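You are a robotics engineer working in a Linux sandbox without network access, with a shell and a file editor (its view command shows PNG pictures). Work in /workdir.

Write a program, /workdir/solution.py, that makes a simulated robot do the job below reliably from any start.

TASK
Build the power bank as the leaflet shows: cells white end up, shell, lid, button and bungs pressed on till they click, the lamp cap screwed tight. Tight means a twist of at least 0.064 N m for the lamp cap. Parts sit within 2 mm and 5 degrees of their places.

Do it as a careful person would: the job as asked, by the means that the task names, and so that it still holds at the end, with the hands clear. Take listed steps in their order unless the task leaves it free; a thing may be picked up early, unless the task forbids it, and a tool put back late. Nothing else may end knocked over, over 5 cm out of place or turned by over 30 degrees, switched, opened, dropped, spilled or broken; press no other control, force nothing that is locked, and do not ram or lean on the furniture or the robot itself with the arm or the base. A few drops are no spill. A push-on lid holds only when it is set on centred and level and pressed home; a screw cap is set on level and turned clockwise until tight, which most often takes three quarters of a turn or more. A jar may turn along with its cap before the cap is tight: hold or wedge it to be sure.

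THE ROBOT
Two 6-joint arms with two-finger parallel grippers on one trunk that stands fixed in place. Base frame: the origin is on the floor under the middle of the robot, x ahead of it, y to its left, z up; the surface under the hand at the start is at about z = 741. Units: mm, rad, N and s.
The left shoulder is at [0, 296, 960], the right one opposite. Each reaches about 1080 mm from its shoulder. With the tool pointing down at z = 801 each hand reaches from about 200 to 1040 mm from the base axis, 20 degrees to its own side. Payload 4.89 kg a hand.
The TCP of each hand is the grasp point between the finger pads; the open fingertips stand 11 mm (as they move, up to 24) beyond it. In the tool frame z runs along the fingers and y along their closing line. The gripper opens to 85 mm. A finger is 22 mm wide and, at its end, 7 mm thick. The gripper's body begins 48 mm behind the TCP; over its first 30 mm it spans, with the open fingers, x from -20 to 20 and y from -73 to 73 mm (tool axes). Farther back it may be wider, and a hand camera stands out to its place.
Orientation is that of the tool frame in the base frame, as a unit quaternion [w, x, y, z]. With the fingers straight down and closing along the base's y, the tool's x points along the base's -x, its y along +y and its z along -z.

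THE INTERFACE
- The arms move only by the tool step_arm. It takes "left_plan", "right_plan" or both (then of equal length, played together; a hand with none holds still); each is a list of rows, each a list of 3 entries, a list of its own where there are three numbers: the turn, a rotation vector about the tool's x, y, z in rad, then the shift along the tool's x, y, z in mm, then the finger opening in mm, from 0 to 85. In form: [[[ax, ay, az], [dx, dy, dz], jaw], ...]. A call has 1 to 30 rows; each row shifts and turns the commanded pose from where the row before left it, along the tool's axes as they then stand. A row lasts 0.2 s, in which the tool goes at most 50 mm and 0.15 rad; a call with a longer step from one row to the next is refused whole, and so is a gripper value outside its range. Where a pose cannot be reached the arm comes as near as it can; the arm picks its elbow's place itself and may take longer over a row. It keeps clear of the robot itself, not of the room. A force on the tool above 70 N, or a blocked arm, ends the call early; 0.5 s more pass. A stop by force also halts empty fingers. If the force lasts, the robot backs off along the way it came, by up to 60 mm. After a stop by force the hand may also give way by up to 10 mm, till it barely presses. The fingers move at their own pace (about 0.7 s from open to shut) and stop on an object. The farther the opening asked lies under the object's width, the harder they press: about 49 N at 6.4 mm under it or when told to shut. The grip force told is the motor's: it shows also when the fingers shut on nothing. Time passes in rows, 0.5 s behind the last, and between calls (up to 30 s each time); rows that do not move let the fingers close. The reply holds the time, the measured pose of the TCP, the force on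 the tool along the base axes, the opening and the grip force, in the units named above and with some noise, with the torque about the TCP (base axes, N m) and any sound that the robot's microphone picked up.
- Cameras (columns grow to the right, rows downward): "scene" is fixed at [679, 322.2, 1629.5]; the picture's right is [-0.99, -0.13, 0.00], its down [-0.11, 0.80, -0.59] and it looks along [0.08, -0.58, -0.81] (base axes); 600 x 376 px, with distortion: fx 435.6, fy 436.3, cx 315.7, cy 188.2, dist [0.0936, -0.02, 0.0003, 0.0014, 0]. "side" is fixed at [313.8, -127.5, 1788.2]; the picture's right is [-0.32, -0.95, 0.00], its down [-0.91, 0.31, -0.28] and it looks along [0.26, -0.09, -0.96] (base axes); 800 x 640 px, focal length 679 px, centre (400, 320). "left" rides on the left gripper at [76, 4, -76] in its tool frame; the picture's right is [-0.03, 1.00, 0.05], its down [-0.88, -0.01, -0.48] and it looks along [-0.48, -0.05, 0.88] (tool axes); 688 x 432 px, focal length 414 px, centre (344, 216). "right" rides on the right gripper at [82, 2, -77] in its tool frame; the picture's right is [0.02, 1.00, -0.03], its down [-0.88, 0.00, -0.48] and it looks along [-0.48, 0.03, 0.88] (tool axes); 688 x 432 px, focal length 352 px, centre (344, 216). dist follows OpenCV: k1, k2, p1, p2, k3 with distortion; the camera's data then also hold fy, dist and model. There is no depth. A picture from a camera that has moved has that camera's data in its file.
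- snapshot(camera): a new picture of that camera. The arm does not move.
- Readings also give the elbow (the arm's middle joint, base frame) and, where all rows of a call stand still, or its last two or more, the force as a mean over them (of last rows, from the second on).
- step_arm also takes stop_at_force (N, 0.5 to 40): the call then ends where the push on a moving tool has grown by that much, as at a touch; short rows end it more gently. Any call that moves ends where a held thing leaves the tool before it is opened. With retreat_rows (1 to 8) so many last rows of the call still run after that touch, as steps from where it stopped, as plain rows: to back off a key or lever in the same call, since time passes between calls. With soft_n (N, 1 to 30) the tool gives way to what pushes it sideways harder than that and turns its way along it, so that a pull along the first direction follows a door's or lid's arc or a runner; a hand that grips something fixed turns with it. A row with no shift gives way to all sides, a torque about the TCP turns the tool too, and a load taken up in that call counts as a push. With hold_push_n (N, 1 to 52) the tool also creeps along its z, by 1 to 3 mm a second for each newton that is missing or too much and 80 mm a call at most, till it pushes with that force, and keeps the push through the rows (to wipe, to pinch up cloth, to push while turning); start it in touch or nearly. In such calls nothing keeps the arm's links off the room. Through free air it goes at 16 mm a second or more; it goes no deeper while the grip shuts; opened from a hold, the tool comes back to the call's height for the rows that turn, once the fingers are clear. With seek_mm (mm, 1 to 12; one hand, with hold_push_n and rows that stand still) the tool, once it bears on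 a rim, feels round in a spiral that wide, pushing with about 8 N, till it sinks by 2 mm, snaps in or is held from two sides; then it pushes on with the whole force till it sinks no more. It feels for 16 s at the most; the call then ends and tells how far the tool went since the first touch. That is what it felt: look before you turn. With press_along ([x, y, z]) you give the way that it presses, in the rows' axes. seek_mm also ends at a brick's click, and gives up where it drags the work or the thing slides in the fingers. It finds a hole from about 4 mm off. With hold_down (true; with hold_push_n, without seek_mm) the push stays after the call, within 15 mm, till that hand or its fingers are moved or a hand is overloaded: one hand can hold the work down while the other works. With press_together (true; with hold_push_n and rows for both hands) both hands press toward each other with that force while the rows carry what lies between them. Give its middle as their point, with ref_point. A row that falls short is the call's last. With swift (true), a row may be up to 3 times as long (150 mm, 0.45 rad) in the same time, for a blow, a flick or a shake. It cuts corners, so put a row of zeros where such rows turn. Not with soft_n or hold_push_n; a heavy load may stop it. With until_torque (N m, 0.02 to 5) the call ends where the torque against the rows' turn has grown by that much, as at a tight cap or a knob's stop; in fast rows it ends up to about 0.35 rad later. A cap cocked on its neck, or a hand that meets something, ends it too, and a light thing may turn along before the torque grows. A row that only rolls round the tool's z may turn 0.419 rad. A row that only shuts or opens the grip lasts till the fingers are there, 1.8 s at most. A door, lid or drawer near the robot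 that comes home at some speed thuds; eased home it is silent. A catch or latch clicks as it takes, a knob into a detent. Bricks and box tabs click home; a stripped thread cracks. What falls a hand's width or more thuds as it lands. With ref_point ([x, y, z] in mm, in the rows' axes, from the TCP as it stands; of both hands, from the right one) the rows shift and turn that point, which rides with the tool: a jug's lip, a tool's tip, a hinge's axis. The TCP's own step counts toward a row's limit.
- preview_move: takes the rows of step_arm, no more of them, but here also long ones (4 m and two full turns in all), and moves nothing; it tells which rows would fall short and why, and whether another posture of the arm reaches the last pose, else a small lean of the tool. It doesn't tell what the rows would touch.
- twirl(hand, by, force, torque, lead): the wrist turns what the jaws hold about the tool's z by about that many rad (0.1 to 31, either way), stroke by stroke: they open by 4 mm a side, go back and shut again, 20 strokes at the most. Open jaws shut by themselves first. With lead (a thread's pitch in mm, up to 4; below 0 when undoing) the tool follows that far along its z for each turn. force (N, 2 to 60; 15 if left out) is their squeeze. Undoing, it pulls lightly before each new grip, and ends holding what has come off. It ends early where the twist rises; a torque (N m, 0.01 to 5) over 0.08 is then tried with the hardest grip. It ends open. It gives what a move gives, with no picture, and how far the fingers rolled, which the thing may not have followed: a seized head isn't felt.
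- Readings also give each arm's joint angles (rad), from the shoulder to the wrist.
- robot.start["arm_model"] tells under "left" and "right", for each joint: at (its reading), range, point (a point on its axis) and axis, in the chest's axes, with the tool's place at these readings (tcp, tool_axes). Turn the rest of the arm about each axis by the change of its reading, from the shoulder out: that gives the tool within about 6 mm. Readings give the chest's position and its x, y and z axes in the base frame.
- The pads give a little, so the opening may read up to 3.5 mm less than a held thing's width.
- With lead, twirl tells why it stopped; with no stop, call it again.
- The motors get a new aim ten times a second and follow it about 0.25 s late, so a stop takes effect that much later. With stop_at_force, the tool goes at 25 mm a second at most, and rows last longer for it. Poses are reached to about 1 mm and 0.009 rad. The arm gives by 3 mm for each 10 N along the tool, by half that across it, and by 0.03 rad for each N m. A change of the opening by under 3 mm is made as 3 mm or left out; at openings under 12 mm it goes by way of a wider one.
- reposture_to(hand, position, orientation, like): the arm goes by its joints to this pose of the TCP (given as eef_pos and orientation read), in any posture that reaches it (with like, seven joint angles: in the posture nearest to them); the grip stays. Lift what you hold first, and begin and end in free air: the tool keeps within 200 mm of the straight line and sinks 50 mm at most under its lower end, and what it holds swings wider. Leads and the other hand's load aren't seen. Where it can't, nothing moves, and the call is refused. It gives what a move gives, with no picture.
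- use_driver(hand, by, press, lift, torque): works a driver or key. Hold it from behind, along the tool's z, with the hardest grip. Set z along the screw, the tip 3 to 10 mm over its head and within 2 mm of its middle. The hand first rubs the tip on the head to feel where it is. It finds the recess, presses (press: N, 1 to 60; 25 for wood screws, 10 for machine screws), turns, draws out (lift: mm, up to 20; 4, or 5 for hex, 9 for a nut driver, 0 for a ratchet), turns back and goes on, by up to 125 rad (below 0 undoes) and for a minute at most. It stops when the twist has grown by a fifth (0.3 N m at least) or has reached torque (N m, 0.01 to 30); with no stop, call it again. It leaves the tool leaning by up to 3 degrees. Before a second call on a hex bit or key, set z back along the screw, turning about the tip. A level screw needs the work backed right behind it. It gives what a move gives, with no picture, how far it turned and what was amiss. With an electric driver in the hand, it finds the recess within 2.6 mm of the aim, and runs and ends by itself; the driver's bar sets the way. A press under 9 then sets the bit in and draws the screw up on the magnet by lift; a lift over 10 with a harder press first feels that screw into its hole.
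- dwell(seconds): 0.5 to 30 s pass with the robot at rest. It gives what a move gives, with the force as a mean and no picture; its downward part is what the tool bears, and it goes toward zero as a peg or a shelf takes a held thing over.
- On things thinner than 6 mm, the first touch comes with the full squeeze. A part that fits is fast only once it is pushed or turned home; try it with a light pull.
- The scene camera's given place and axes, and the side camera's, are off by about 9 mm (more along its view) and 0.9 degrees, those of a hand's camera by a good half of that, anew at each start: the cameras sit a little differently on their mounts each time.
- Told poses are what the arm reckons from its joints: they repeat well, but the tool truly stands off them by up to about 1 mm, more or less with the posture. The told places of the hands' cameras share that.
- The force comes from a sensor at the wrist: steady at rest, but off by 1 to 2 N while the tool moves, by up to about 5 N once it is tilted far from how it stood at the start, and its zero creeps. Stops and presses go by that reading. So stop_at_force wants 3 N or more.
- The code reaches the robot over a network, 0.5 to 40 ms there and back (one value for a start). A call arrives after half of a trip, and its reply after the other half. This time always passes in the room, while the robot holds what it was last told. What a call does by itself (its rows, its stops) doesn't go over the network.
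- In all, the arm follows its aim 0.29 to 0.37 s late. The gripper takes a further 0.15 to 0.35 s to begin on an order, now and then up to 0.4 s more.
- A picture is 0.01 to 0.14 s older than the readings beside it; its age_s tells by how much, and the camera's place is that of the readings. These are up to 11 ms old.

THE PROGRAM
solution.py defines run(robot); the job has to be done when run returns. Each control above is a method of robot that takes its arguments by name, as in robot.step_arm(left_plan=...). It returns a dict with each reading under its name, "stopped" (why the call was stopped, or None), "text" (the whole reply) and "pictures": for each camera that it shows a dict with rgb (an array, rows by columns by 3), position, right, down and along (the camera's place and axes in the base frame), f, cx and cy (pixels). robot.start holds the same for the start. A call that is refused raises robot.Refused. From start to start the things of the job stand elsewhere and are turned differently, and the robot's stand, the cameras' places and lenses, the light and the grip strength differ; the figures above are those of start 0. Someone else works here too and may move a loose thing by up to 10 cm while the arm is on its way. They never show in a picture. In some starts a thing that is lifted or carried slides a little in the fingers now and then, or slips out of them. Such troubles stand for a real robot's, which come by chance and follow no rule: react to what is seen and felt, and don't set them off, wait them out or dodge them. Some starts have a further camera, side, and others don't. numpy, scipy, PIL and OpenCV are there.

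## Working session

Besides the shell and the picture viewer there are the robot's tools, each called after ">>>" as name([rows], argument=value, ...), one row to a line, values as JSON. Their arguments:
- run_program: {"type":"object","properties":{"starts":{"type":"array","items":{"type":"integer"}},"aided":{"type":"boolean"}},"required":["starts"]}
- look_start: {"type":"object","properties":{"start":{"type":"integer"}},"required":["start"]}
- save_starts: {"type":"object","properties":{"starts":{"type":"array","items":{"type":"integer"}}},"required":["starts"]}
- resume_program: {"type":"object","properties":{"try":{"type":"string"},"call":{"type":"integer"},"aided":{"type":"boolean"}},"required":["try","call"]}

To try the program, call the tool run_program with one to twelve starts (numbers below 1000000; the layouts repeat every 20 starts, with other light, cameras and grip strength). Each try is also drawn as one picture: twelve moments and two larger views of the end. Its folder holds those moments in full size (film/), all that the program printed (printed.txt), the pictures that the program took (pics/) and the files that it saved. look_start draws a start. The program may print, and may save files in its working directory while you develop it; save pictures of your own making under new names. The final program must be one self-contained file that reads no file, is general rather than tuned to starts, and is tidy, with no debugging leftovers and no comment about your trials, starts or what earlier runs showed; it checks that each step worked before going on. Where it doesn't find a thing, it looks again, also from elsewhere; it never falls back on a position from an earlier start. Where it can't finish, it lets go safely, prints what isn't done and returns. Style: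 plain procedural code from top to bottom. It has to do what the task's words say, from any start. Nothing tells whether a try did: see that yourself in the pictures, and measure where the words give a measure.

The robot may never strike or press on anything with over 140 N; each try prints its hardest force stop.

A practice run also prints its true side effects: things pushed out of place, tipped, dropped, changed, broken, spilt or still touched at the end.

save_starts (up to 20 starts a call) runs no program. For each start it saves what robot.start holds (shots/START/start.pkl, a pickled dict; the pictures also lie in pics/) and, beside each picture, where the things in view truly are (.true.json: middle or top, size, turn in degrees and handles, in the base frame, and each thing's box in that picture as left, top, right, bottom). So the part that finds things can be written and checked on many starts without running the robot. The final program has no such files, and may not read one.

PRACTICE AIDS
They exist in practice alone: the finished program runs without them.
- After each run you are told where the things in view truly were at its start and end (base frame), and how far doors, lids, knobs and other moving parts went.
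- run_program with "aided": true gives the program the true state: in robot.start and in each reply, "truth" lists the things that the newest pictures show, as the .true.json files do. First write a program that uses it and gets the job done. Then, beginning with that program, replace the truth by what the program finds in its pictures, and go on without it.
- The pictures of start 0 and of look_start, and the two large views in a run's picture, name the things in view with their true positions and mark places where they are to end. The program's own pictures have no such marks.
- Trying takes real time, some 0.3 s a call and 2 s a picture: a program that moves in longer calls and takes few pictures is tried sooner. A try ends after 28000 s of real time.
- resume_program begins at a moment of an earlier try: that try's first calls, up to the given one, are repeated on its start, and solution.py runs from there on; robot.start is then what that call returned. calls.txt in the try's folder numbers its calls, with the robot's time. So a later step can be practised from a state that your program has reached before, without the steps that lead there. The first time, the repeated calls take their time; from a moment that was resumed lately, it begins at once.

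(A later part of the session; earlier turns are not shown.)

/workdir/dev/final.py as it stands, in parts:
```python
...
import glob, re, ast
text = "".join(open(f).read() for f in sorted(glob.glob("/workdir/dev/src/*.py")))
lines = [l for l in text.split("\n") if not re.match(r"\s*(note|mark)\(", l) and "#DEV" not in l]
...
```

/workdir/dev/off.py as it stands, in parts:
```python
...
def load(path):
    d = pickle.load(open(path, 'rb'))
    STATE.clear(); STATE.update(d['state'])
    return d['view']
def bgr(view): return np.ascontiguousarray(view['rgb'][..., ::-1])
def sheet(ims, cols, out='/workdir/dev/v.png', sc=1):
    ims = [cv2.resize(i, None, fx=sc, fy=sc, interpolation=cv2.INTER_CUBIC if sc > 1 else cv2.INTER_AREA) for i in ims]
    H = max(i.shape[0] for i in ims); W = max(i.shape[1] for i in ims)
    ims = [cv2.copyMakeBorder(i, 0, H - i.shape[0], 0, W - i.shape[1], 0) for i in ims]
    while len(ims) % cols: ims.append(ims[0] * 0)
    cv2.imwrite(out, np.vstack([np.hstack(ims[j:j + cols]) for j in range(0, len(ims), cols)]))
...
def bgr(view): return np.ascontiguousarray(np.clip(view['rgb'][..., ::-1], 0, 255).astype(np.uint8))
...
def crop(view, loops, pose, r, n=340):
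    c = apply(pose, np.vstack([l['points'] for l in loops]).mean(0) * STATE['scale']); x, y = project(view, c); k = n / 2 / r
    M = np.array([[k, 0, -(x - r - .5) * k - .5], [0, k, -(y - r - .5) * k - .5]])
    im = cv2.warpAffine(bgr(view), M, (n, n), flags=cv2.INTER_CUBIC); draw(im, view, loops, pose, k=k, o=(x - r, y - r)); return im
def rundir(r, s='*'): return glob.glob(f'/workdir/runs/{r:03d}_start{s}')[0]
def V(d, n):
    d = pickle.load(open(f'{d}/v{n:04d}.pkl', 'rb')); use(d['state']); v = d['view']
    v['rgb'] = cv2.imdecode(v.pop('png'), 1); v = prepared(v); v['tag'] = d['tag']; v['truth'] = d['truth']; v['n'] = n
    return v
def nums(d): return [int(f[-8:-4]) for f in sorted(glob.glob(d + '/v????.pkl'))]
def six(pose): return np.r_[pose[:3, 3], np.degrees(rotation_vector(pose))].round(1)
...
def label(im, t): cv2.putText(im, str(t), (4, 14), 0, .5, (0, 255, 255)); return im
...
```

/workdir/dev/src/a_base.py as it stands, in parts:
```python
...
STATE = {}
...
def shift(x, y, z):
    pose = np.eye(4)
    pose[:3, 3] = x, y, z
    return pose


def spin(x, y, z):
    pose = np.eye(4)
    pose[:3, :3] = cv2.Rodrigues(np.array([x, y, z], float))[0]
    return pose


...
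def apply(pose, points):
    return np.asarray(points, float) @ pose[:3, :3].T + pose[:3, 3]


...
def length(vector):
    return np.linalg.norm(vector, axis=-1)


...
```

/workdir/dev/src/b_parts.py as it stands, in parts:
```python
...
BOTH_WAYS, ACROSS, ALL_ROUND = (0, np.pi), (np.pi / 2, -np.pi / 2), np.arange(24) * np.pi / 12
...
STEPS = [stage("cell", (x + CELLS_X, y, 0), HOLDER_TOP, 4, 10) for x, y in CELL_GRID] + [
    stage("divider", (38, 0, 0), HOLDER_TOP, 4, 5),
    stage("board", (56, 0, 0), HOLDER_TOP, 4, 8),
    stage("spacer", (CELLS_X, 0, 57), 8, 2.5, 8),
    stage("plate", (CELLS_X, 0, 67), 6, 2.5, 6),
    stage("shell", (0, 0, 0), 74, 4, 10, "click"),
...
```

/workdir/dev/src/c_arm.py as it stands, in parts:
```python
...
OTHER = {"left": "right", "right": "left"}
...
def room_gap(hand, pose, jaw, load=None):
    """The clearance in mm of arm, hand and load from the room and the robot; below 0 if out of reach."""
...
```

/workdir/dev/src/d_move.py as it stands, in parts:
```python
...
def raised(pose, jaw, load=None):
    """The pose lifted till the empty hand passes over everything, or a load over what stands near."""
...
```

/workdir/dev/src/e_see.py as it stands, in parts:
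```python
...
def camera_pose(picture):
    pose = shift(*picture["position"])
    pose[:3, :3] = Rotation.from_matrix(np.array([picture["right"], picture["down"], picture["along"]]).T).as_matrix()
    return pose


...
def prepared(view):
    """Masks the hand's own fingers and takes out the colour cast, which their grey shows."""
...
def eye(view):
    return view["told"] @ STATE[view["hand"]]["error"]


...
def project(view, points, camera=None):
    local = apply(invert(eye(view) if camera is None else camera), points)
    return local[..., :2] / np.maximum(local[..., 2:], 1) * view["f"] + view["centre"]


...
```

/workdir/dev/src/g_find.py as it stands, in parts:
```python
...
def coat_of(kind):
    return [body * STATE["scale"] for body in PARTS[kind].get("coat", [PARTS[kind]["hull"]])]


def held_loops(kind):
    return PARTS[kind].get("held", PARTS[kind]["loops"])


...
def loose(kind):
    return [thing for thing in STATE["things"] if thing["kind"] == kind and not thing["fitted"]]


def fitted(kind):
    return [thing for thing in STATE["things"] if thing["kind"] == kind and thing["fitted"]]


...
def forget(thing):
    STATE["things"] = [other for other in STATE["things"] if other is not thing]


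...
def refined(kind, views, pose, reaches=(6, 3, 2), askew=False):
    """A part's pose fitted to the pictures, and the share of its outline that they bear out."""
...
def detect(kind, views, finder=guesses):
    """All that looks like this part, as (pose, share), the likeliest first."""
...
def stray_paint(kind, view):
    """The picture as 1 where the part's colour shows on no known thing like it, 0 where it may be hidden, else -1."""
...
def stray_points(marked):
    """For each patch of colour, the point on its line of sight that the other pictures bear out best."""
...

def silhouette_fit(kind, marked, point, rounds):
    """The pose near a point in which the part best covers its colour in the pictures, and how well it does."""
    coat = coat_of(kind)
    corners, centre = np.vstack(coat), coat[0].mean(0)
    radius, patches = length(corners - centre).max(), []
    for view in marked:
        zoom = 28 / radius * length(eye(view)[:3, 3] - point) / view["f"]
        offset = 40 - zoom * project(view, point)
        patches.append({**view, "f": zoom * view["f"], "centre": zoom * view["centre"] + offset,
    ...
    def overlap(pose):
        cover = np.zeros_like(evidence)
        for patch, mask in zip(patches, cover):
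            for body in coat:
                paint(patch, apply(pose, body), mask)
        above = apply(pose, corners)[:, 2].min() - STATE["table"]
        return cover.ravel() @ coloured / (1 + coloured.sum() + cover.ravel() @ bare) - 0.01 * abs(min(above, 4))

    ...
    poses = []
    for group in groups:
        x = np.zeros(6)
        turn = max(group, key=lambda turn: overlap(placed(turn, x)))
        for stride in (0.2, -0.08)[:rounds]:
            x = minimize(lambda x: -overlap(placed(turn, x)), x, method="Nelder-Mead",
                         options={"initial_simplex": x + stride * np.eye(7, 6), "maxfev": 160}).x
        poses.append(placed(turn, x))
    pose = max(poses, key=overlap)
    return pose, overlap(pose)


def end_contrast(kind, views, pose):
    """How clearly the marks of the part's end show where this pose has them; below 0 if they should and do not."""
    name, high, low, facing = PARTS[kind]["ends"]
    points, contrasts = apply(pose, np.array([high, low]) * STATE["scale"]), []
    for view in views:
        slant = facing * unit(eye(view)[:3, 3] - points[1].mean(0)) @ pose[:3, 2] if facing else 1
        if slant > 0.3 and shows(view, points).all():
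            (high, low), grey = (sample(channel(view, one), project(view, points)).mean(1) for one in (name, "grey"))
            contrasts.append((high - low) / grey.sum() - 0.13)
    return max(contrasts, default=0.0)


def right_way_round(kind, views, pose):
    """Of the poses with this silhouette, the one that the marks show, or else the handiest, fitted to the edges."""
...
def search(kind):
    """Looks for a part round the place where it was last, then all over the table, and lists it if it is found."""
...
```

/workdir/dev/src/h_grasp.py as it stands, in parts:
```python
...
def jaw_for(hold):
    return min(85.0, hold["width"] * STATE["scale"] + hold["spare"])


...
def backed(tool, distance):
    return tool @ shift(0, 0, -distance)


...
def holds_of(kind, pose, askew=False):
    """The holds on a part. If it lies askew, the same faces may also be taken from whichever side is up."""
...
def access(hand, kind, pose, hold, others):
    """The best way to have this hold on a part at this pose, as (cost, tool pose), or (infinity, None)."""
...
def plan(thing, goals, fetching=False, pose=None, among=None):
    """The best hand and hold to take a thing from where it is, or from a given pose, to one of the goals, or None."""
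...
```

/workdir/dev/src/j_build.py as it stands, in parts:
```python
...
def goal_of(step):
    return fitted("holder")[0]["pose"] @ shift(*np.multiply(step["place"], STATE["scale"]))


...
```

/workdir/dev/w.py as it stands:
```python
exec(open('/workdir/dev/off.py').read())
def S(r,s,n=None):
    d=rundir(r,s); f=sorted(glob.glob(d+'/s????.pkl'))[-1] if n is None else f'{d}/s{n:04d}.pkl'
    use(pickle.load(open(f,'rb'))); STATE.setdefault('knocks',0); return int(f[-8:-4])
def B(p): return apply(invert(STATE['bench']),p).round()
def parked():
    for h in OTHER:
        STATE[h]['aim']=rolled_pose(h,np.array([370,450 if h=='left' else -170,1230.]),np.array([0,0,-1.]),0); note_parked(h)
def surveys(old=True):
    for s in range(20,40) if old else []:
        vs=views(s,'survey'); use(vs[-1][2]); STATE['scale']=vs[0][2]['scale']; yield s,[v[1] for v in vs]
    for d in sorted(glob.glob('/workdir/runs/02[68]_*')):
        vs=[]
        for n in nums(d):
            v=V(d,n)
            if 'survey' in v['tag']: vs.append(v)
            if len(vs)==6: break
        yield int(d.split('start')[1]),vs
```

View /workdir/dev/v.png

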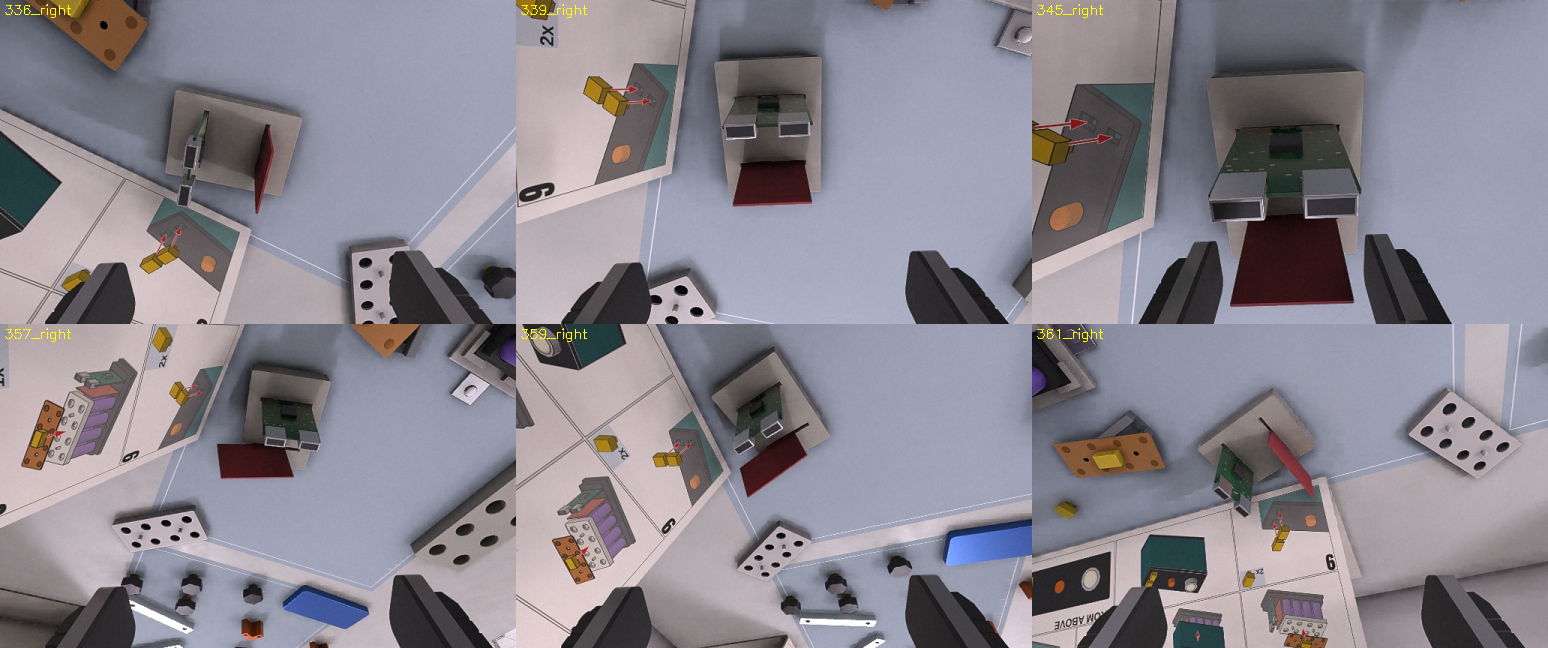

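>>> run_program(starts=[200,208,209], aided=true)

```text
start 200: the program ran to its end; ended at 1496 s after 793 calls; force stops 0; side effects: none; picture: runs/053_start200/film.png
truly, at the start (base frame, mm): purple cell middle [566.0, 39.0, 771.0], turned -180.0 degrees; purple cell middle [801.0, 46.0, 771.0], turned -39.0 degrees; purple cell middle [592.0, -69.0, 775.0], turned 75.0 degrees; purple cell middle [772.0, -109.0, 771.0], turned 72.0 degrees; purple cell middle [585.0, -105.0, 775.0], turned 30.0 degrees; purple cell middle [623.0, -113.0, 775.0], turned -60.0 degrees; purple cell middle [677.0, -108.0, 771.0], turned 151.0 degrees; purple cell middle [713.0, -169.0, 771.0], turned 116.0 degrees; fibre divider middle [855.0, -117.0, 774.0], turned -82.0 degrees; charging board middle [860.0, -157.0, 779.0], turned -82.0 degrees; cell spacer middle [939.0, 24.0, 749.0], turned -150.0 degrees; contact plate middle [805.0, -255.0, 757.0], turned -111.0 degrees; case shell middle [773.0, -500.0, 767.0], turned -93.0 degrees; case lid middle [671.0, -510.0, 749.0], turned -80.0 degrees; lamp cap middle [674.0, -616.0, 748.0], turned -78.0 degrees; button cap middle [666.0, -659.0, 746.0], turned -118.0 degrees
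truly, at the end (base frame, mm): purple cell middle [728.0, -242.0, 783.0], turned 141.0 degrees; purple cell middle [696.0, -283.0, 783.0], turned 11.0 degrees; purple cell middle [720.0, -287.0, 783.0], turned -9.0 degrees; purple cell middle [700.0, -261.0, 783.0], turned 138.0 degrees; purple cell middle [693.0, -306.0, 783.0], turned 96.0 degrees; purple cell middle [724.0, -265.0, 783.0], turned -129.0 degrees; purple cell middle [704.0, -237.0, 783.0], turned 142.0 degrees; purple cell middle [716.0, -310.0, 783.0], turned -133.0 degrees; fibre divider middle [702.0, -324.0, 781.0], turned -100.0 degrees; charging board middle [699.0, -343.0, 786.0], turned -99.0 degrees; cell spacer middle [710.0, -274.0, 813.0], turned 81.0 degrees; contact plate middle [710.0, -274.0, 819.0], turned -99.0 degrees; case shell middle [707.0, -290.0, 789.0], turned -99.0 degrees; case lid middle [707.0, -290.0, 829.0], turned -99.0 degrees; lamp cap middle [714.0, -251.0, 839.0], turned -134.0 degrees; button cap middle [707.0, -294.0, 837.0], turned -9.0 degrees
the cell slipped out of the fingers
the power bank is built

start 208: the program ran to its end; ended at 2347 s after 1070 calls; force stops 0; side effects: none; picture: runs/053_start208/film.png
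truly, at the start (base frame, mm): purple cell middle [492.0, 132.0, 769.0], turned -62.0 degrees; purple cell middle [727.0, 173.0, 773.0], turned -170.0 degrees; purple cell middle [687.0, 136.0, 773.0], turned 14.0 degrees; purple cell middle [727.0, 136.0, 773.0], turned -81.0 degrees; purple cell middle [687.0, 99.0, 773.0], turned -151.0 degrees; purple cell middle [726.0, 98.0, 773.0], turned 125.0 degrees; purple cell middle [668.0, -6.0, 769.0], turned -156.0 degrees; purple cell middle [671.0, -143.0, 769.0], turned -123.0 degrees; fibre divider middle [850.0, 47.0, 772.0], turned -113.0 degrees; charging board middle [834.0, 9.0, 777.0], turned -113.0 degrees; cell spacer middle [846.0, -138.0, 756.0], turned 95.0 degrees; contact plate middle [831.0, 161.0, 744.0], turned 166.0 degrees; case shell middle [938.0, -462.0, 765.0], turned 121.0 degrees; case lid middle [769.0, -329.0, 747.0], turned -171.0 degrees; lamp cap middle [655.0, -320.0, 746.0], turned 13.0 degrees; button cap middle [597.0, -186.0, 744.0], turned -101.0 degrees
truly, at the end (base frame, mm): purple cell middle [770.0, -102.0, 781.0], turned -105.0 degrees; purple cell middle [771.0, -126.0, 781.0], turned 123.0 degrees; purple cell middle [746.0, -149.0, 781.0], turned 60.0 degrees; purple cell middle [770.0, -149.0, 781.0], turned -156.0 degrees; purple cell middle [746.0, -173.0, 781.0], turned -99.0 degrees; purple cell middle [771.0, -173.0, 781.0], turned 54.0 degrees; purple cell middle [746.0, -126.0, 781.0], turned -96.0 degrees; purple cell middle [745.0, -102.0, 781.0], turned -122.0 degrees; fibre divider middle [759.0, -188.0, 779.0], turned -89.0 degrees; charging board middle [759.0, -209.0, 784.0], turned -89.0 degrees; cell spacer middle [758.0, -138.0, 811.0], turned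 91.0 degrees; contact plate middle [759.0, -138.0, 818.0], turned 91.0 degrees; case shell middle [758.0, -154.0, 788.0], turned -89.0 degrees; case lid middle [758.0, -154.0, 828.0], turned -89.0 degrees; lamp cap middle [758.0, -115.0, 838.0], turned -93.0 degrees; button cap middle [759.0, -159.0, 836.0], turned -92.0 degrees
the bung slipped out of the fingers
the bung slipped out of the fingers
the bung could not be reached, as the fingers met something
the bung could not be reached, as the fingers met something
the bung could not be reached, as the fingers met something
the bung could not be fitted
not fitted: bung

start 209: the program ran to its end; ended at 1278 s after 713 calls; force stops 0; side effects: none; picture: runs/053_start209/film.png
truly, at the start (base frame, mm): purple cell middle [526.0, 116.0, 779.0], turned -6.0 degrees; purple cell middle [672.0, -9.0, 779.0], turned -26.0 degrees; purple cell middle [521.0, 3.0, 783.0], turned 7.0 degrees; purple cell middle [559.0, 19.0, 783.0], turned 172.0 degrees; purple cell middle [537.0, -34.0, 783.0], turned 117.0 degrees; purple cell middle [575.0, -17.0, 783.0], turned -79.0 degrees; purple cell middle [496.0, -246.0, 779.0], turned 127.0 degrees; purple cell middle [561.0, -148.0, 779.0], turned -15.0 degrees; fibre divider middle [774.0, -43.0, 781.0], turned -71.0 degrees; charging board middle [789.0, -84.0, 787.0], turned -71.0 degrees; cell spacer middle [760.0, -345.0, 765.0], turned 92.0 degrees; contact plate middle [752.0, 60.0, 752.0], turned -115.0 degrees; case shell middle [757.0, -501.0, 786.0], turned -101.0 degrees; case lid middle [558.0, -409.0, 755.0], turned -40.0 degrees; lamp cap middle [845.0, -569.0, 754.0], turned 161.0 degrees; button cap middle [561.0, -255.0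, 751.0], turned 115.0 degrees
truly, at the end (base frame, mm): purple cell middle [649.0, -209.0, 791.0], turned -104.0 degrees; purple cell middle [622.0, -207.0, 791.0], turned 29.0 degrees; purple cell middle [618.0, -256.0, 791.0], turned 32.0 degrees; purple cell middle [621.0, -231.0, 791.0], turned -163.0 degrees; purple cell middle [645.0, -258.0, 791.0], turned 32.0 degrees; purple cell middle [647.0, -233.0, 791.0], turned -153.0 degrees; purple cell middle [651.0, -184.0, 791.0], turned 119.0 degrees; purple cell middle [624.0, -182.0, 791.0], turned -20.0 degrees; fibre divider middle [630.0, -274.0, 789.0], turned 85.0 degrees; charging board middle [629.0, -291.0, 795.0], turned 86.0 degrees; cell spacer middle [634.0, -220.0, 823.0], turned -95.0 degrees; contact plate middle [634.0, -220.0, 830.0], turned -94.0 degrees; case shell middle [633.0, -237.0, 798.0], turned 86.0 degrees; case lid middle [633.0, -237.0, 841.0], turned -95.0 degrees; lamp cap middle [636.0, -195.0, 852.0], turned 101.0 degrees; button cap middle [632.0, -242.0, 849.0], turned 125.0 degrees
the power bank is built
```

```bash
cd /workdir/dev; awk '$1>600' ../runs/053_start208/notes.txt | grep -v press | cut -c1-150 | tail -110
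```

```text
634 TROUBLE Trouble('the bung slipped out of the fingers') stopped in row 9 (right hand): the held thing left the tool; the commanded pose is now the 
641 sighting bung 0.81 [ 276.76 -147.89    8.09]
649 examined bung 0.85 0.81 [ 278.2 -146.8   12.9] 172.26
649 examined bung 0.4 0.82 [ 277.4 -148.1   -3.8] 3.69
649 sighting bung 0.78 [ 277.85 -147.75    9.  ]
651 free 144 [-0. -0.  0.  0.]
655 bung right -0.57 -3 cost 16.49 share 0.79 [-0.6  0.1 -0.5 -0.5  1.6 -2.8] z 12.55
666 grip -0.36 [0.2, -0.1, -0.9]
668 TROUBLE Trouble('the bung slipped out of the fingers') stopped in row 6 (right hand): the held thing left the tool; the commanded pose is now the 
675 sighting bung 0.85 [271.65 -88.38   9.  ]
683 examined bung 0.88 0.76 [276.4 -92.6   6. ] 93.43
683 examined bung 0.43 0.44 [266.7 -89.4   4.8] 84.97
683 sighting bung 0.69 [271.4  -88.38   8.21]
685 free 144 [-0. -0. -0.  0.]
689 bung right -0.57 -3 cost 15.52 share 1.0 [ 0.  -0.4 -0.6 -3.7 -1.3 -0.7] z 5.41
701 TROUBLE Trouble('the bung could not be reached, as the fingers met something') None None
709 sighting bung 0.8 [272.09 -88.04   7.  ]
717 examined bung 0.87 0.75 [276.3 -92.7   6.1] 95.06
717 examined bung 0.4 0.44 [265.8 -95.   11.6] 114.47
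717 sighting bung 0.64 [271.64 -88.37   8.15]
719 free 144 [-0. -0. -0. -0.]
723 bung right -0.57 -3 cost 21.46 share 1.0 [-0.   0.7 -0.7  4.4  2.4 -1.1] z 5.44
728 TROUBLE Trouble('the bung could not be reached, as the fingers met something') None None
736 sighting bung 0.8 [272.24 -87.79   7.  ]
744 examined bung 0.87 0.78 [276.4 -92.7   6.2] 93.71
744 examined bung 0.4 0.44 [265.9 -95.   11.6] 114.14
744 sighting bung 0.65 [271.8  -88.28   8.15]
746 free 144 [-0. -0. -0. -0.]
750 bung right -0.57 -3 cost 27.4 share 1.0 [ 0.4 -0.7 -0.9 -4.9 -2.5 -1.3] z 5.02
760 TROUBLE Trouble('the bung could not be reached, as the fingers met something') None None
768 sighting bung 0.8 [272.37 -87.8    7.  ]
776 examined bung 0.86 0.55 [271.2 -87.5  14.7] 176.7
776 examined bung 0.4 0.52 [267.  -89.7   3.7] 86.86
776 sighting bung 0.6 [271.89 -88.19   8.1 ]
789 sighting bung 0.79 [271.99 -87.78   6.  ]
789 sighting bung 0.75 [169.26 208.5   35.  ]
795 examined bung 0.65 0.5 [166.7 214.1  59.8] 102.96
795 examined bung 0.37 0.49 [174.7 202.8  40.1] 115.82
795 sighting bung 0.74 [169.54 221.48  56.  ]
801 examined bung 0.62 0.51 [166.4 214.   59.5] 100.78
801 examined bung 0.37 0.59 [174.9 215.   61.4] 114.34
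801 sighting bung 0.65 [271.71 -88.61   7.89]
801 sighting bung 0.58 [-21.15 228.97  62.  ]
809 examined bung 0.54 0.38 [-14.8 232.7  58.9] 54.29
809 examined bung 0.29 0.28 [-12.3 233.8  59.1] 82.1
821 sighting bung 0.81 [270.62 -88.18   8.  ]
821 sighting bung 0.81 [170.31 221.54  56.  ]
821 sighting bung 0.78 [170.09 209.23  34.  ]
821 sighting bung 0.75 [271.18 -88.09   8.11]
821 sighting bung 0.6 [-142.07  242.38   85.  ]
825 examined bung 0.71 0.65 [-183.5  220.9   56.6] 110.45
825 examined bung 0.3 0.42 [-143.4  234.5   85.8] 52.63
827 free 144 [-0. -0. -0. -0.]
832 bung right -0.57 -3 cost 19.6 share 0.54 [ 0.3 -0.8  0.3 -8.2 -1.6  1. ] z 14.39
843 grip 1.68 [0.5, -0.2, -0.8]
847 in hand 0.36 0.62 [ 2.   0.3 -1.9 -0. ] 
850 down 0 0 2.22 None
859 sighting bung 0.7 [ -79.8  -203.26    7.  ]
868 examined bung 0.85 0.8 [ -85.9 -200.5    8.4] 89.97
868 examined bung 0.35 0.65 [ -74.7 -197.7    8.5] 90.94
870 free 144 [0.19 0.2  0.2  0.2 ]
874 bung right -0.57 -3 cost 12.32 share 1.0 [ 0.2  0.  -0.8  0.4  0.1 -0.1] z 8.18
879 grip 0.08 [0.1, -1.3, -1.6]
882 in hand 1.0 1.0 [-0.8 -0.   1.4  0. ] 
884 down 0 0 -0.23 None
893 sighting bung 0.71 [ -90.48 -238.89    9.  ]
902 examined bung 0.84 0.8 [ -97.6 -235.2    8.3] 89.87
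902 examined bung 0.35 0.74 [ -97.6 -235.2    8.4] 90.02
902 sighting bung 0.63 [90.73 60.84  8.28]
904 free 144 [0.03 0.03 0.03 0.04]
908 bung right -0.57 -3 cost 12.33 share 1.0 [ 0.2  0.3 -0.3  1.2 -0.9 -0.2] z 8.52
912 grip 0.08 [0.2, -1.6, -1.7]
915 in hand 1.0 1.0 [-0.8 -0.   1.2 -0. ] 
917 down 0 0 -0.24 None
926 sighting bung 0.91 [ -79.79 -184.12    8.2 ]
935 examined bung 0.86 0.81 [ -77.6 -184.8   17. ] 165.52
935 examined bung 0.46 0.79 [ -79.2 -184.4    0.5] 3.53
935 sighting bung 0.82 [ -79.22 -183.82   10.  ]
937 free 144 [0.12 0.12 0.13 0.13]
939 bung right 0.75 3 cost 13.82 share 0.89 [-0.2 -0.5  1.  -1.4 -1.1  3.9] z 16.05
944 grip -0.36 [-0.1, -1.3, -0.3]
947 in hand 1.0 1.0 [-0.7  0.   0.3  0. ] 
950 down 0 0 1.2 None
959 sighting bung 0.79 [ -90.82 -220.25   10.  ]
968 examined bung 0.87 0.75 [ -88.1 -214.4    5.5] 89.75
968 examined bung 0.4 0.39 [ -97.5 -225.3    6.5] 82.24
968 sighting bung 0.63 [ -91.24 -220.07    8.24]
970 free 144 [0.11 0.11 0.12 0.13]
974 bung right -0.57 -3 cost 15.3 share 1.0 [ 0.1 -0.8 -0.2 -3.6 -0.9 -1.5] z 5.33
985 grip -0.36 [0.5, -1.2, -1.0]
988 in hand 1.0 1.0 [-2.9 -0.   5.4  0. ] 
991 down 0 0 2.32 None
1000 sighting bung 0.92 [ -59.56 -255.87    8.26]
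1009 examined bung 0.86 0.85 [ -57.5 -256.4   16.8] 165.9
1009 examined bung 0.46 0.79 [ -59.6 -255.4    0.5] 1.2
1009 sighting bung 0.81 [ -58.98 -255.66   10.  ]
1011 free 144 [-0.  0.  0.  0.]
1013 bung right 1.0 3 cost 13.9 share 1.0 [ 0.  -0.1  0.7 -0.1 -0.4  0.3] z 16.4
1024 grip -0.36 [-0.1, -1.7, 0.5]
1027 in hand 1.0 1.0 [-1.8  0.   2.5  0. ] 
1030 down 0 0 0.6 None
1039 sighting bung 0.77 [ -78.51 -200.14   10.  ]
1048 examined bung 0.86 0.72 [ -73.3 -196.5    6.1] 91.25
1048 examined bung 0.39 0.3 [ -80.5 -206.7   10.1] 112.6
1048 sighting bung 0.56 [ -78.86 -200.1     8.25]
1050 free 144 [0.21 0.21 0.21 0.21]
1054 bung right -0.57 -3 cost 15.42 share 1.0 [-0.1 -0.4  0.  -2.4  0.4 -1.1] z 5.56
1059 grip -0.36 [0.4, -1.1, -0.2]
1062 in hand 1.0 1.0 [-2.8  0.   5.   0. ] 
1066 down 0 0 2.25 None
```

```bash
cd /workdir/dev; awk '$1>560 && $1<640' ../runs/053_start208/notes.txt | grep -v press | cut -c1-150 | tail -8; cat z.py; cat zt.py; ls ../runs/053_start208/v0[6-9]*.pkl ../runs/053_start208/v1*.pkl | sed 's/.*v0\?//; s/.pkl//' | tr '\n' ' '; sed -n '/^69[0-9] /p;/^70[01] /p' ../runs/053_start208/log.txt | cut -c1-220
```

```text
609 down 0 0 1.01 None
614 in -0.55
620 SEEN bung 0.98 [ 0.1  0.   0.1 -0.  -0.  -0.3]
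622 free 48 [0. 0. 0. 0.]
626 bung right -0.45 0 cost 4.6 share 0.89 [ 0.2 -0.6  0.4  0.   0.  -3.3] z 0.32
631 last look 0.94
632 grip 0.08 [0.3, 0.4, 0.5]
634 TROUBLE Trouble('the bung slipped out of the fingers') stopped in row 9 (right hand): the held thing left the tool; the commanded pose is now the 
# z.py run start cols n:x,y,r ...   zoomed crops
exec(open('/workdir/dev/off.py').read())
d=rundir(int(sys.argv[1]),sys.argv[2]); ims=[]
for a in sys.argv[4:]:
    n,_,c=a.partition(':'); v=V(d,int(n)); im=bgr(v)
    if c:
        c=[float(q) for q in c.split(',')]
        if len(c)==4: c=[*project(v,np.array(c[:3])),c[3]]
        x,y,r=c; k=160/r; im=cv2.warpAffine(im,np.array([[k,0,-(x-r)*k],[0,k,-(y-r)*k]]),(320,320),flags=cv2.INTER_CUBIC)
    ims.append(label(im,n))
sheet(ims,int(sys.argv[3]))
# zt.py run start r name:n,n,n ... crops centred on the truth
exec(open('/workdir/dev/w.py').read())
d=rundir(int(sys.argv[1]),sys.argv[2]); ims=[]
for a in sys.argv[4:]:
    k,ns=a.split(':')
    for n in ns.split(','):
        v=V(d,int(n)); t=[t for t in v['truth'] if NAMES.get(t['name'])==k]
        t=max(t,key=lambda t:t.get('tilt',0)); x,y=project(v,np.array(t['centre']))
        r=0.62*max(max(t['size']),40)*v['f']/length(eye(v)[:3,3]-t['centre']); q=160/r
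        ims.append(label(cv2.warpAffine(bgr(v),np.array([[q,0,-(x-r)*q],[0,q,-(y-r)*q]]),(320,320),flags=cv2.INTER_CUBIC),f"{n} {t.get('tilt')}"))
sheet(ims,int(sys.argv[3]))
601 618 620 622 624 626 631 637 639 641 643 645 647 649 651 653 655 671 673 675 677 679 681 683 685 687 689 705 707 709 711 713 715 717 719 721 723 732 734 736 738 740 742 744 746 748 750 764 766 768 770 772 774 776 779 781 783 785 787 789 791 793 795 797 799 801 803 805 807 809 811 813 815 817 819 821 823 825 827 830 832 847 855 857 859 862 864 866 868 870 872 874 882 889 891 893 896 898 900 902 904 906 908 915 922 924 926 929 931 933 935 937 939 947 955 957 959 962 964 966 968 970 972 974 988 996 998 1000 1003 1005 1007 1009 1011 1013 1027 1035 1037 1039 1042 1044 1046 1048 1050 1052 1054 1062 690 step_ r  1382.9 [703.6, -398.0, 816.7] F [0.1, 0.1, 0.2] M [0.0, 0.02, 0.01] o 25.6 0.1 
691 step_ r {'stop_at_force': 8} 1385.0 [690.9, -408.8, 791.7] F [0.2, 0.0, 0.2] M [0.0, 0.05, -0.02] o 25.6 0.0 
692 step_ r  1385.9 [691.0, -408.7, 791.8] F [0.2, 0.2, 0.3] M [-0.01, 0.03, 0.0] o 25.6 0.0 
693 step_ r  1386.9 [691.1, -407.6, 791.8] F [0.1, 0.0, 0.0] M [0.01, 0.04, 0.0] o 25.6 0.1 
694 step_ r  1387.8 [691.1, -407.6, 791.8] F [0.2, -0.1, 0.2] M [0.03, 0.03, -0.01] o 25.6 0.1 
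695 step_ r  1388.7 [691.1, -407.6, 791.8] F [0.3, -0.1, 0.1] M [0.02, 0.05, -0.03] o 25.6 0.0 
696 step_ r  1389.7 [691.0, -408.8, 791.7] F [-0.1, 0.0, 0.2] M [0.02, 0.0, -0.01] o 25.6 0.0 
697 step_ r  1390.6 [691.4, -407.5, 792.9] F [0.3, -0.2, -0.2] M [0.01, 0.06, -0.04] o 25.6 0.1 
698 step_ r  1391.5 [691.3, -407.6, 791.9] F [0.2, 0.0, -0.4] M [-0.02, 0.06, -0.02] o 25.6 0.0 
699 step_ r {'stop_at_force': 6} 1393.8 [682.1, -417.9, 772.1] F [-0.2, -0.4, 1.6] M [0.0, 0.03, -0.04] o 25.6 0.1 stopped in row 8 (right hand): the force on the tool changed by as much as was asked; the commanded pose 
700 step_ r  1394.7 [682.1, -417.8, 772.1] F [0.0, -0.6, 0.8] M [0.04, 0.05, -0.06] o 25.6 0.0 
701 step_ r  1396.7 [702.3, -396.2, 816.6] F [0.1, -0.5, -0.5] M [0.02, 0.04, -0.04] o 25.6 0.0 
```

```bash
cd /workdir/dev; cat > zb.py <<'EOF'
# zb.py run start cols radius_mm  x,y,z:n,n,n ... crops centred on bench points
exec(open('/workdir/dev/w.py').read())
d=rundir(int(sys.argv[1]),sys.argv[2]); ims=[]
for a in sys.argv[5:]:
    p,ns=a.split(':'); p=[float(x) for x in p.split(',')]
    for n in ns.split(','):
        v=V(d,int(n)); c=apply(STATE['bench'],p); x,y=project(v,c)
        r=float(sys.argv[4])*v['f']/length(eye(v)[:3,3]-c); q=120/r
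        ims.append(label(cv2.warpAffine(bgr(v),np.array([[q,0,-(x-r)*q],[0,q,-(y-r)*q]]),(240,240),flags=cv2.INTER_CUBIC),n))
sheet(ims,int(sys.argv[3]))
EOF
python3 zb.py 53 208 6 28 277,-147,6:643,645,647,649,655 272,-88,6:677,679,681,683,689,770,772 " -80,-203,6:862,864,866,868,874" " -79,-184,6:929,931,933,939" " -90,-220,6:962,964,974"
```

```text
(no output)
```

View /workdir/dev/v.png

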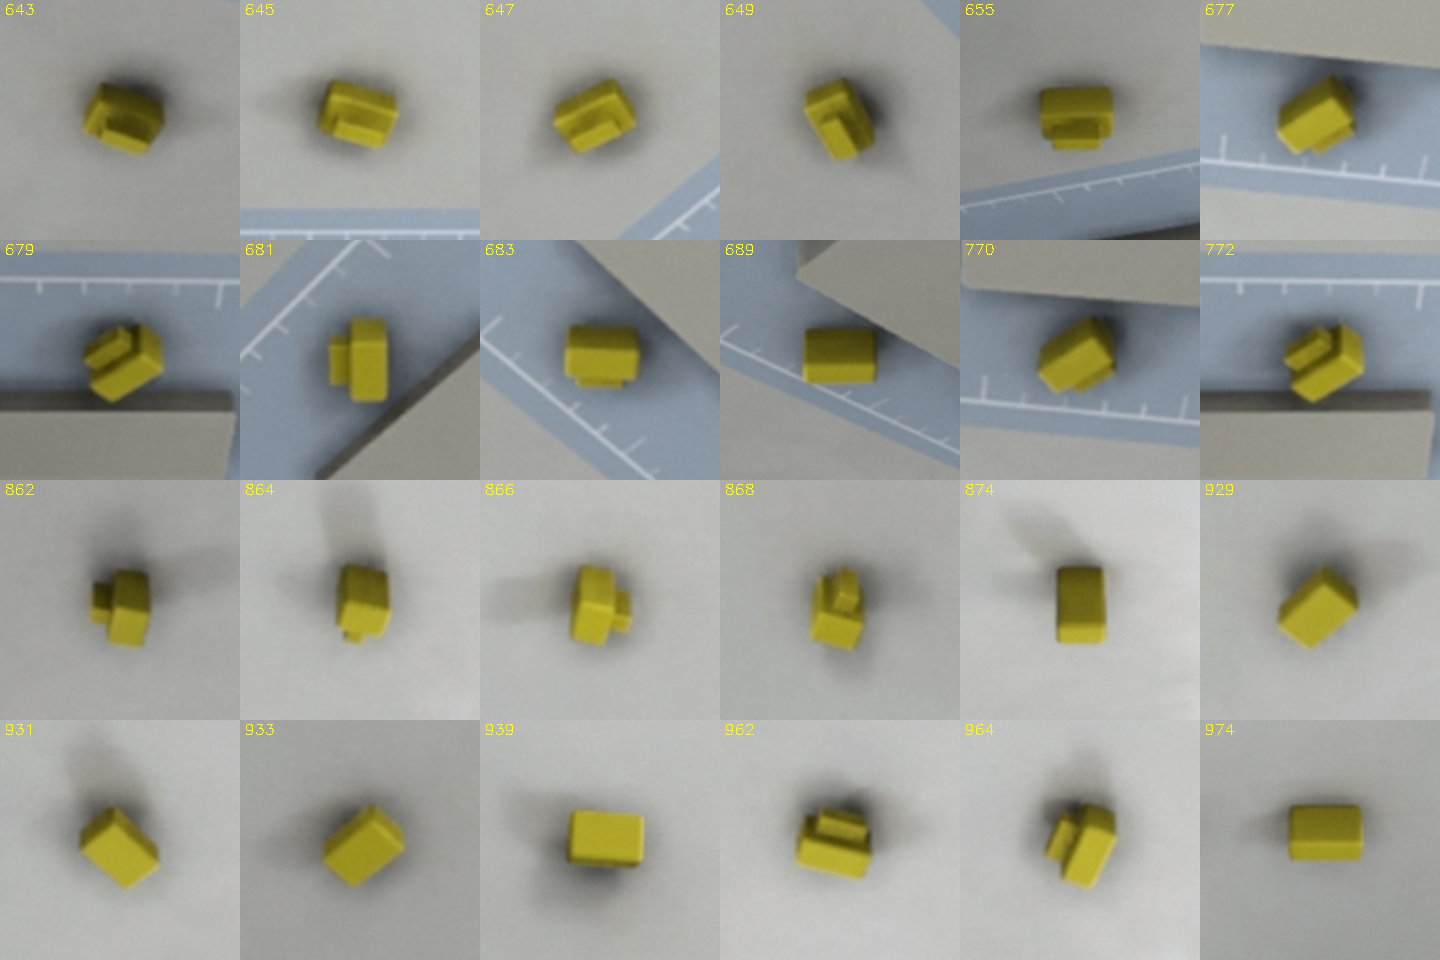

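```bash
cd /workdir/dev; cat > g1.py <<'EOF'
exec(open('/workdir/dev/w.py').read())
import inspect as I
src=''.join(open(f).read() for f in sorted(glob.glob('/workdir/dev/src/*.py')))
i=src.index('def silhouette_fit'); j=src.index('def end_contrast')
exec(src[i:j].replace('def silhouette_fit','def sil_all').replace('''    pose = max(poses, key=overlap)
    return pose, overlap(pose)''','    return sorted([(p,overlap(p)) for p in poses],key=lambda x:-x[1])'))
d=rundir(53,208); N=nums(d)
for last,truth in ((649,'down'),(683,'side'),(776,'side'),(868,'end'),(935,'stand'),(968,'side'),(1009,'stand')):
    ns=N[N.index(last)-3:N.index(last)+1]; vs=[V(d,n) for n in ns]
    marked=[stray_paint('bung',v) for v in vs]
    p=min(stray_points(marked),key=lambda p:length(project(vs[0],p)-vs[0]['centre']))
    print(last,truth,B(p),'standing:',[(B(q[:3,3]),round(s,2)) for q,s in detect('bung',vs) if length(q[:3,3]-p)<30])
    for pose,m in sil_all('bung',marked,p,2)[:6]:
        q=right_way_round('bung',vs,pose); sh=refined('bung',vs,q,(2,),askew=True)[1]
        low=apply(q,np.vstack(coat_of('bung')))[:,2].min()-STATE['table']
        print('   m %.2f up %s -> up %s share %.2f low %.1f'%(m,pose[2,:3],q[2,:3],sh,low))
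EOF
python3 g1.py; cat > g2.py <<'EOF'
exec(open('/workdir/dev/w.py').read())
d=rundir(53,200)
for f in sorted(glob.glob(d+'/s????.pkl')):
    n=S(53,200,int(f[-8:-4]))
    if len(fitted('cell'))==8: break
print(n,'left' , 'reckoning' in STATE['left'])
t=loose('divider')[0]; base=t['pose'].copy()
for dx in (0,6,10,14,18,24):
    t['pose']=shift(dx*.99,dx*.14,0)@base
    w=plan(t,[(goal_of(STEPS[8]),0)])
    best=max((min(room_gap(h,pl,jaw_for(o)) for pl in (t['pose']@spin(0,0,u)@o['grip'],raised(backed(t['pose']@spin(0,0,u)@o['grip'],60),jaw_for(o)))),h,o['tilt']) for h in OTHER for o in holds_of('divider',t['pose']) for u in BOTH_WAYS)
    print(dx, w and (w['hand'],round(w['cost'],1),w['hold']['width'],w['hold']['tilt'],w['hold']['point'],w['hold']['aside']), best)
EOF
python3 g2.py
```

```text
649 down [ 278. -147.    5.] standing: [(array([ 278., -148.,   -4.]), np.float64(0.82))]
   m 0.85 up [ 0.13  0.01 -0.99] -> up [ 0.13  0.02 -0.99] share 0.81 low 0.1
   m 0.84 up [-0.11  0.05 -0.99] -> up [-0.1   0.03 -0.99] share 0.81 low 0.1
   m 0.81 up [-0.13  0.15  0.98] -> up [-0.14  0.08  0.99] share 0.86 low -4.4
   m 0.81 up [-0.23 -0.25  0.94] -> up [-0.21 -0.13  0.97] share 0.80 low -4.7
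   m 0.81 up [ 0.17 -0.11  0.98] -> up [ 0.17 -0.07  0.98] share 0.83 low -4.3
   m 0.79 up [-0.97 -0.01  0.23] -> up [-0.97 -0.19  0.19] share 0.61 low -3.3
683 side [271. -87.   6.] standing: [(array([272., -87.,  -2.]), np.float64(0.58))]
   m 0.88 up [-1.    0.02 -0.04] -> up [-1.    0.02 -0.06] share 0.76 low -0.4
   m 0.88 up [ 1.   -0.02 -0.04] -> up [ 1.   -0.02 -0.06] share 0.76 low -0.4
   m 0.87 up [ 1.   -0.   -0.08] -> up [ 1.   -0.02 -0.07] share 0.75 low -0.4
   m 0.87 up [ 1.   -0.03 -0.08] -> up [ 1.   -0.02 -0.07] share 0.73 low -0.5
   m 0.85 up [ 0.22  0.03 -0.97] -> up [ 0.02 -0.   -1.  ] share 0.55 low 2.6
   m 0.85 up [-0.02 -0.2  -0.98] -> up [ 0.02 -0.03 -1.  ] share 0.60 low 2.4
776 side [272. -88.   6.] standing: [(array([272., -88.,  -1.]), np.float64(0.52))]
   m 0.86 up [-0.19 -0.08 -0.98] -> up [-0.06  0.01 -1.  ] share 0.55 low 2.2
   m 0.86 up [ 0.21  0.06 -0.98] -> up [ 0.05 -0.08 -1.  ] share 0.53 low 1.9
   m 0.86 up [ 0.25  0.03 -0.97] -> up [ 0.04 -0.05 -1.  ] share 0.55 low 2.2
   m 0.84 up [0.01 0.01 1.  ] -> up [ 0.03 -0.03  1.  ] share 0.51 low -2.0
   m 0.83 up [-0.    0.05  1.  ] -> up [-0.04  0.08  1.  ] share 0.56 low -2.5
   m 0.79 up [-1.   -0.09 -0.03] -> up [-1.    0.02 -0.05] share 0.81 low 0.1
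868 end [ -80. -204.    8.] standing: []
   m 0.85 up [-0.01  1.   -0.  ] -> up [0. 1. 0.] share 0.80 low 0.2
   m 0.85 up [ 0.02 -1.    0.02] -> up [ 0.01 -1.    0.  ] share 0.84 low 0.2
   m 0.79 up [0.03 1.   0.  ] -> up [0.   1.   0.06] share 0.49 low 0.9
   m 0.78 up [-0.01 -1.   -0.03] -> up [ 0.01 -1.   -0.02] share 0.64 low -0.0
   m 0.78 up [ 0.01  1.   -0.03] -> up [-0.01  1.   -0.02] share 0.62 low 0.0
   m 0.71 up [ 0.03  0.53 -0.85] -> up [ 0.05  0.55 -0.83] share 0.49 low 3.1
935 stand [ -80. -184.    9.] standing: [(array([ -80., -184.,    0.]), np.float64(0.8))]
   m 0.86 up [ 0.3  -0.38 -0.88] -> up [ 0.2  -0.15 -0.97] share 0.81 low 3.0
   m 0.86 up [ 0.27 -0.18  0.94] -> up [ 0.21 -0.09  0.97] share 0.79 low -0.3
   m 0.86 up [ 0.3  -0.11  0.95] -> up [ 0.16 -0.06  0.99] share 0.86 low -0.0
   m 0.86 up [-0.    0.38  0.93] -> up [0.01 0.23 0.97] share 0.92 low -0.5
   m 0.85 up [0.09 0.17 0.98] -> up [0.1  0.09 0.99] share 0.80 low -0.1
   m 0.82 up [-0.79  0.19 -0.58] -> up [-0.59  0.13 -0.8 ] share 0.74 low 1.7
968 side [ -91. -220.    6.] standing: [(array([ -91., -220.,   -2.]), np.float64(0.54))]
   m 0.87 up [-1.   -0.02  0.04] -> up [-1.   -0.02  0.  ] share 0.75 low -0.0
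   m 0.87 up [1.   0.02 0.04] -> up [1.   0.02 0.  ] share 0.75 low -0.0
   m 0.85 up [-0.05  0.15 -0.99] -> up [ 0.    0.1  -0.99] share 0.54 low 1.9
   m 0.85 up [ 0.12 -0.08 -0.99] -> up [ 0.04 -0.05 -1.  ] share 0.51 low 2.0
   m 0.83 up [0.04 0.   1.  ] -> up [ 0.04 -0.02  1.  ] share 0.53 low -2.0
   m 0.81 up [ 0.59  0.   -0.8 ] -> up [ 0.6   0.07 -0.8 ] share 0.44 low -0.5
1009 stand [ -60. -256.    8.] standing: [(array([ -59., -256.,    0.]), np.float64(0.78))]
   m 0.86 up [ 0.27 -0.4  -0.88] -> up [ 0.2  -0.13 -0.97] share 0.85 low 2.9
   m 0.85 up [-0.18 -0.    0.98] -> up [-0.15  0.01  0.99] share 0.81 low 0.1
   m 0.85 up [-0.31 -0.36 -0.88] -> up [-0.2  -0.21 -0.96] share 0.79 low 2.6
   m 0.85 up [-0.32 -0.38 -0.87] -> up [-0.21 -0.21 -0.96] share 0.84 low 2.5
   m 0.85 up [ 0.2  -0.2   0.96] -> up [ 0.17 -0.11  0.98] share 0.79 low -0.4
   m 0.80 up [-0.93 -0.34 -0.13] -> up [-0.93 -0.34 -0.13] share 0.56 low -0.5
373 left True
0 ('right', np.float64(1.8), 42, 0, (0, 0), -4) (np.float64(53.78056450316677), 'left', 0.5)
6 ('right', np.float64(1.8), 42, 0, (0, 0), -4) (np.float64(48.72921014588945), 'left', 0.5)
10 ('right', np.float64(1.8), 42, 0, (0, 0), -4) (np.float64(45.36164057437162), 'left', 0.5)
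14 ('right', np.float64(1.8), 42, 0, (0, 0), -4) (np.float64(41.994071002853445), 'left', 0.5)
18 ('right', np.float64(1.8), 42, 0, (0, 0), -4) (np.float64(38.626501431335384), 'left', 0.5)
24 ('right', np.float64(1.8), 42, 0, (0, 0), -4) (np.float64(33.57514707405829), 'left', 0.5)
```

```bash
cd /workdir/dev; cat >> off.py <<'EOF'
def P(d, n, jaw=85.0, hand='right'):
    import json
    j = json.load(open(f'{d}/pics/{n:03d}_{hand}.json')); rgb = cv2.imread(f'{d}/pics/{n:03d}_{hand}.png')[..., ::-1]
    return prepared({"hand": hand, "rgb": rgb, "told": camera_pose(j), "f": j["f"], "centre": np.array([j["cx"] - .5, j["cy"] - .5]), "jaw": jaw, "n": n})
EOF
cat > g3.py <<'EOF'
exec(open('/workdir/dev/w.py').read())
S(53,200,373); d=rundir(50,200)
t=loose('divider')[0]; forget(t); STATE['astray']['divider']=t['pose']; print('was',six(t['pose']))
wide=[P(d,n) for n in (350,352,354)]; close=[P(d,n) for n in (357,359,361,363)]
look_round=lambda p,turns,*a,**k: wide if len(turns)==3 else close
search('divider'); t=loose('divider')[0]; print(t['askew'],t['pose'])
w=plan(t,[(goal_of(STEPS[8]),0)]); print(w)
others=[o for o in STATE['things'] if o is not t]
for o in holds_of('divider',t['pose'],t['askew'])[:3]: print(access('right','divider',t['pose'],o,others)[0],access('right','divider',goal_of(STEPS[8]),o,others)[0])
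sheet([crop(v,held_loops('divider'),t['pose'],70) for v in close],4)
EOF
python3 g3.py
```

```text
was [ 853.1 -116.3  743.8    0.     0.    98.4]
  sighting divider 0.58 [-200.97  131.87   31.  ]
  examined divider 0.85 0.91 [-211.4  161.1   37.7] 100.16
  examined divider 0.29 0.15 [-193.1  117.1   15.4] 47.36
True [[   0.14   -0.2    -0.97  900.36]
 [  -0.98    0.11   -0.16 -107.63]
 [   0.14    0.97   -0.18  778.26]
 [   0.      0.      0.      1.  ]]
None
inf 2.6965831887258407
inf 0.9345888200761225
inf 0.9922892814010031
```

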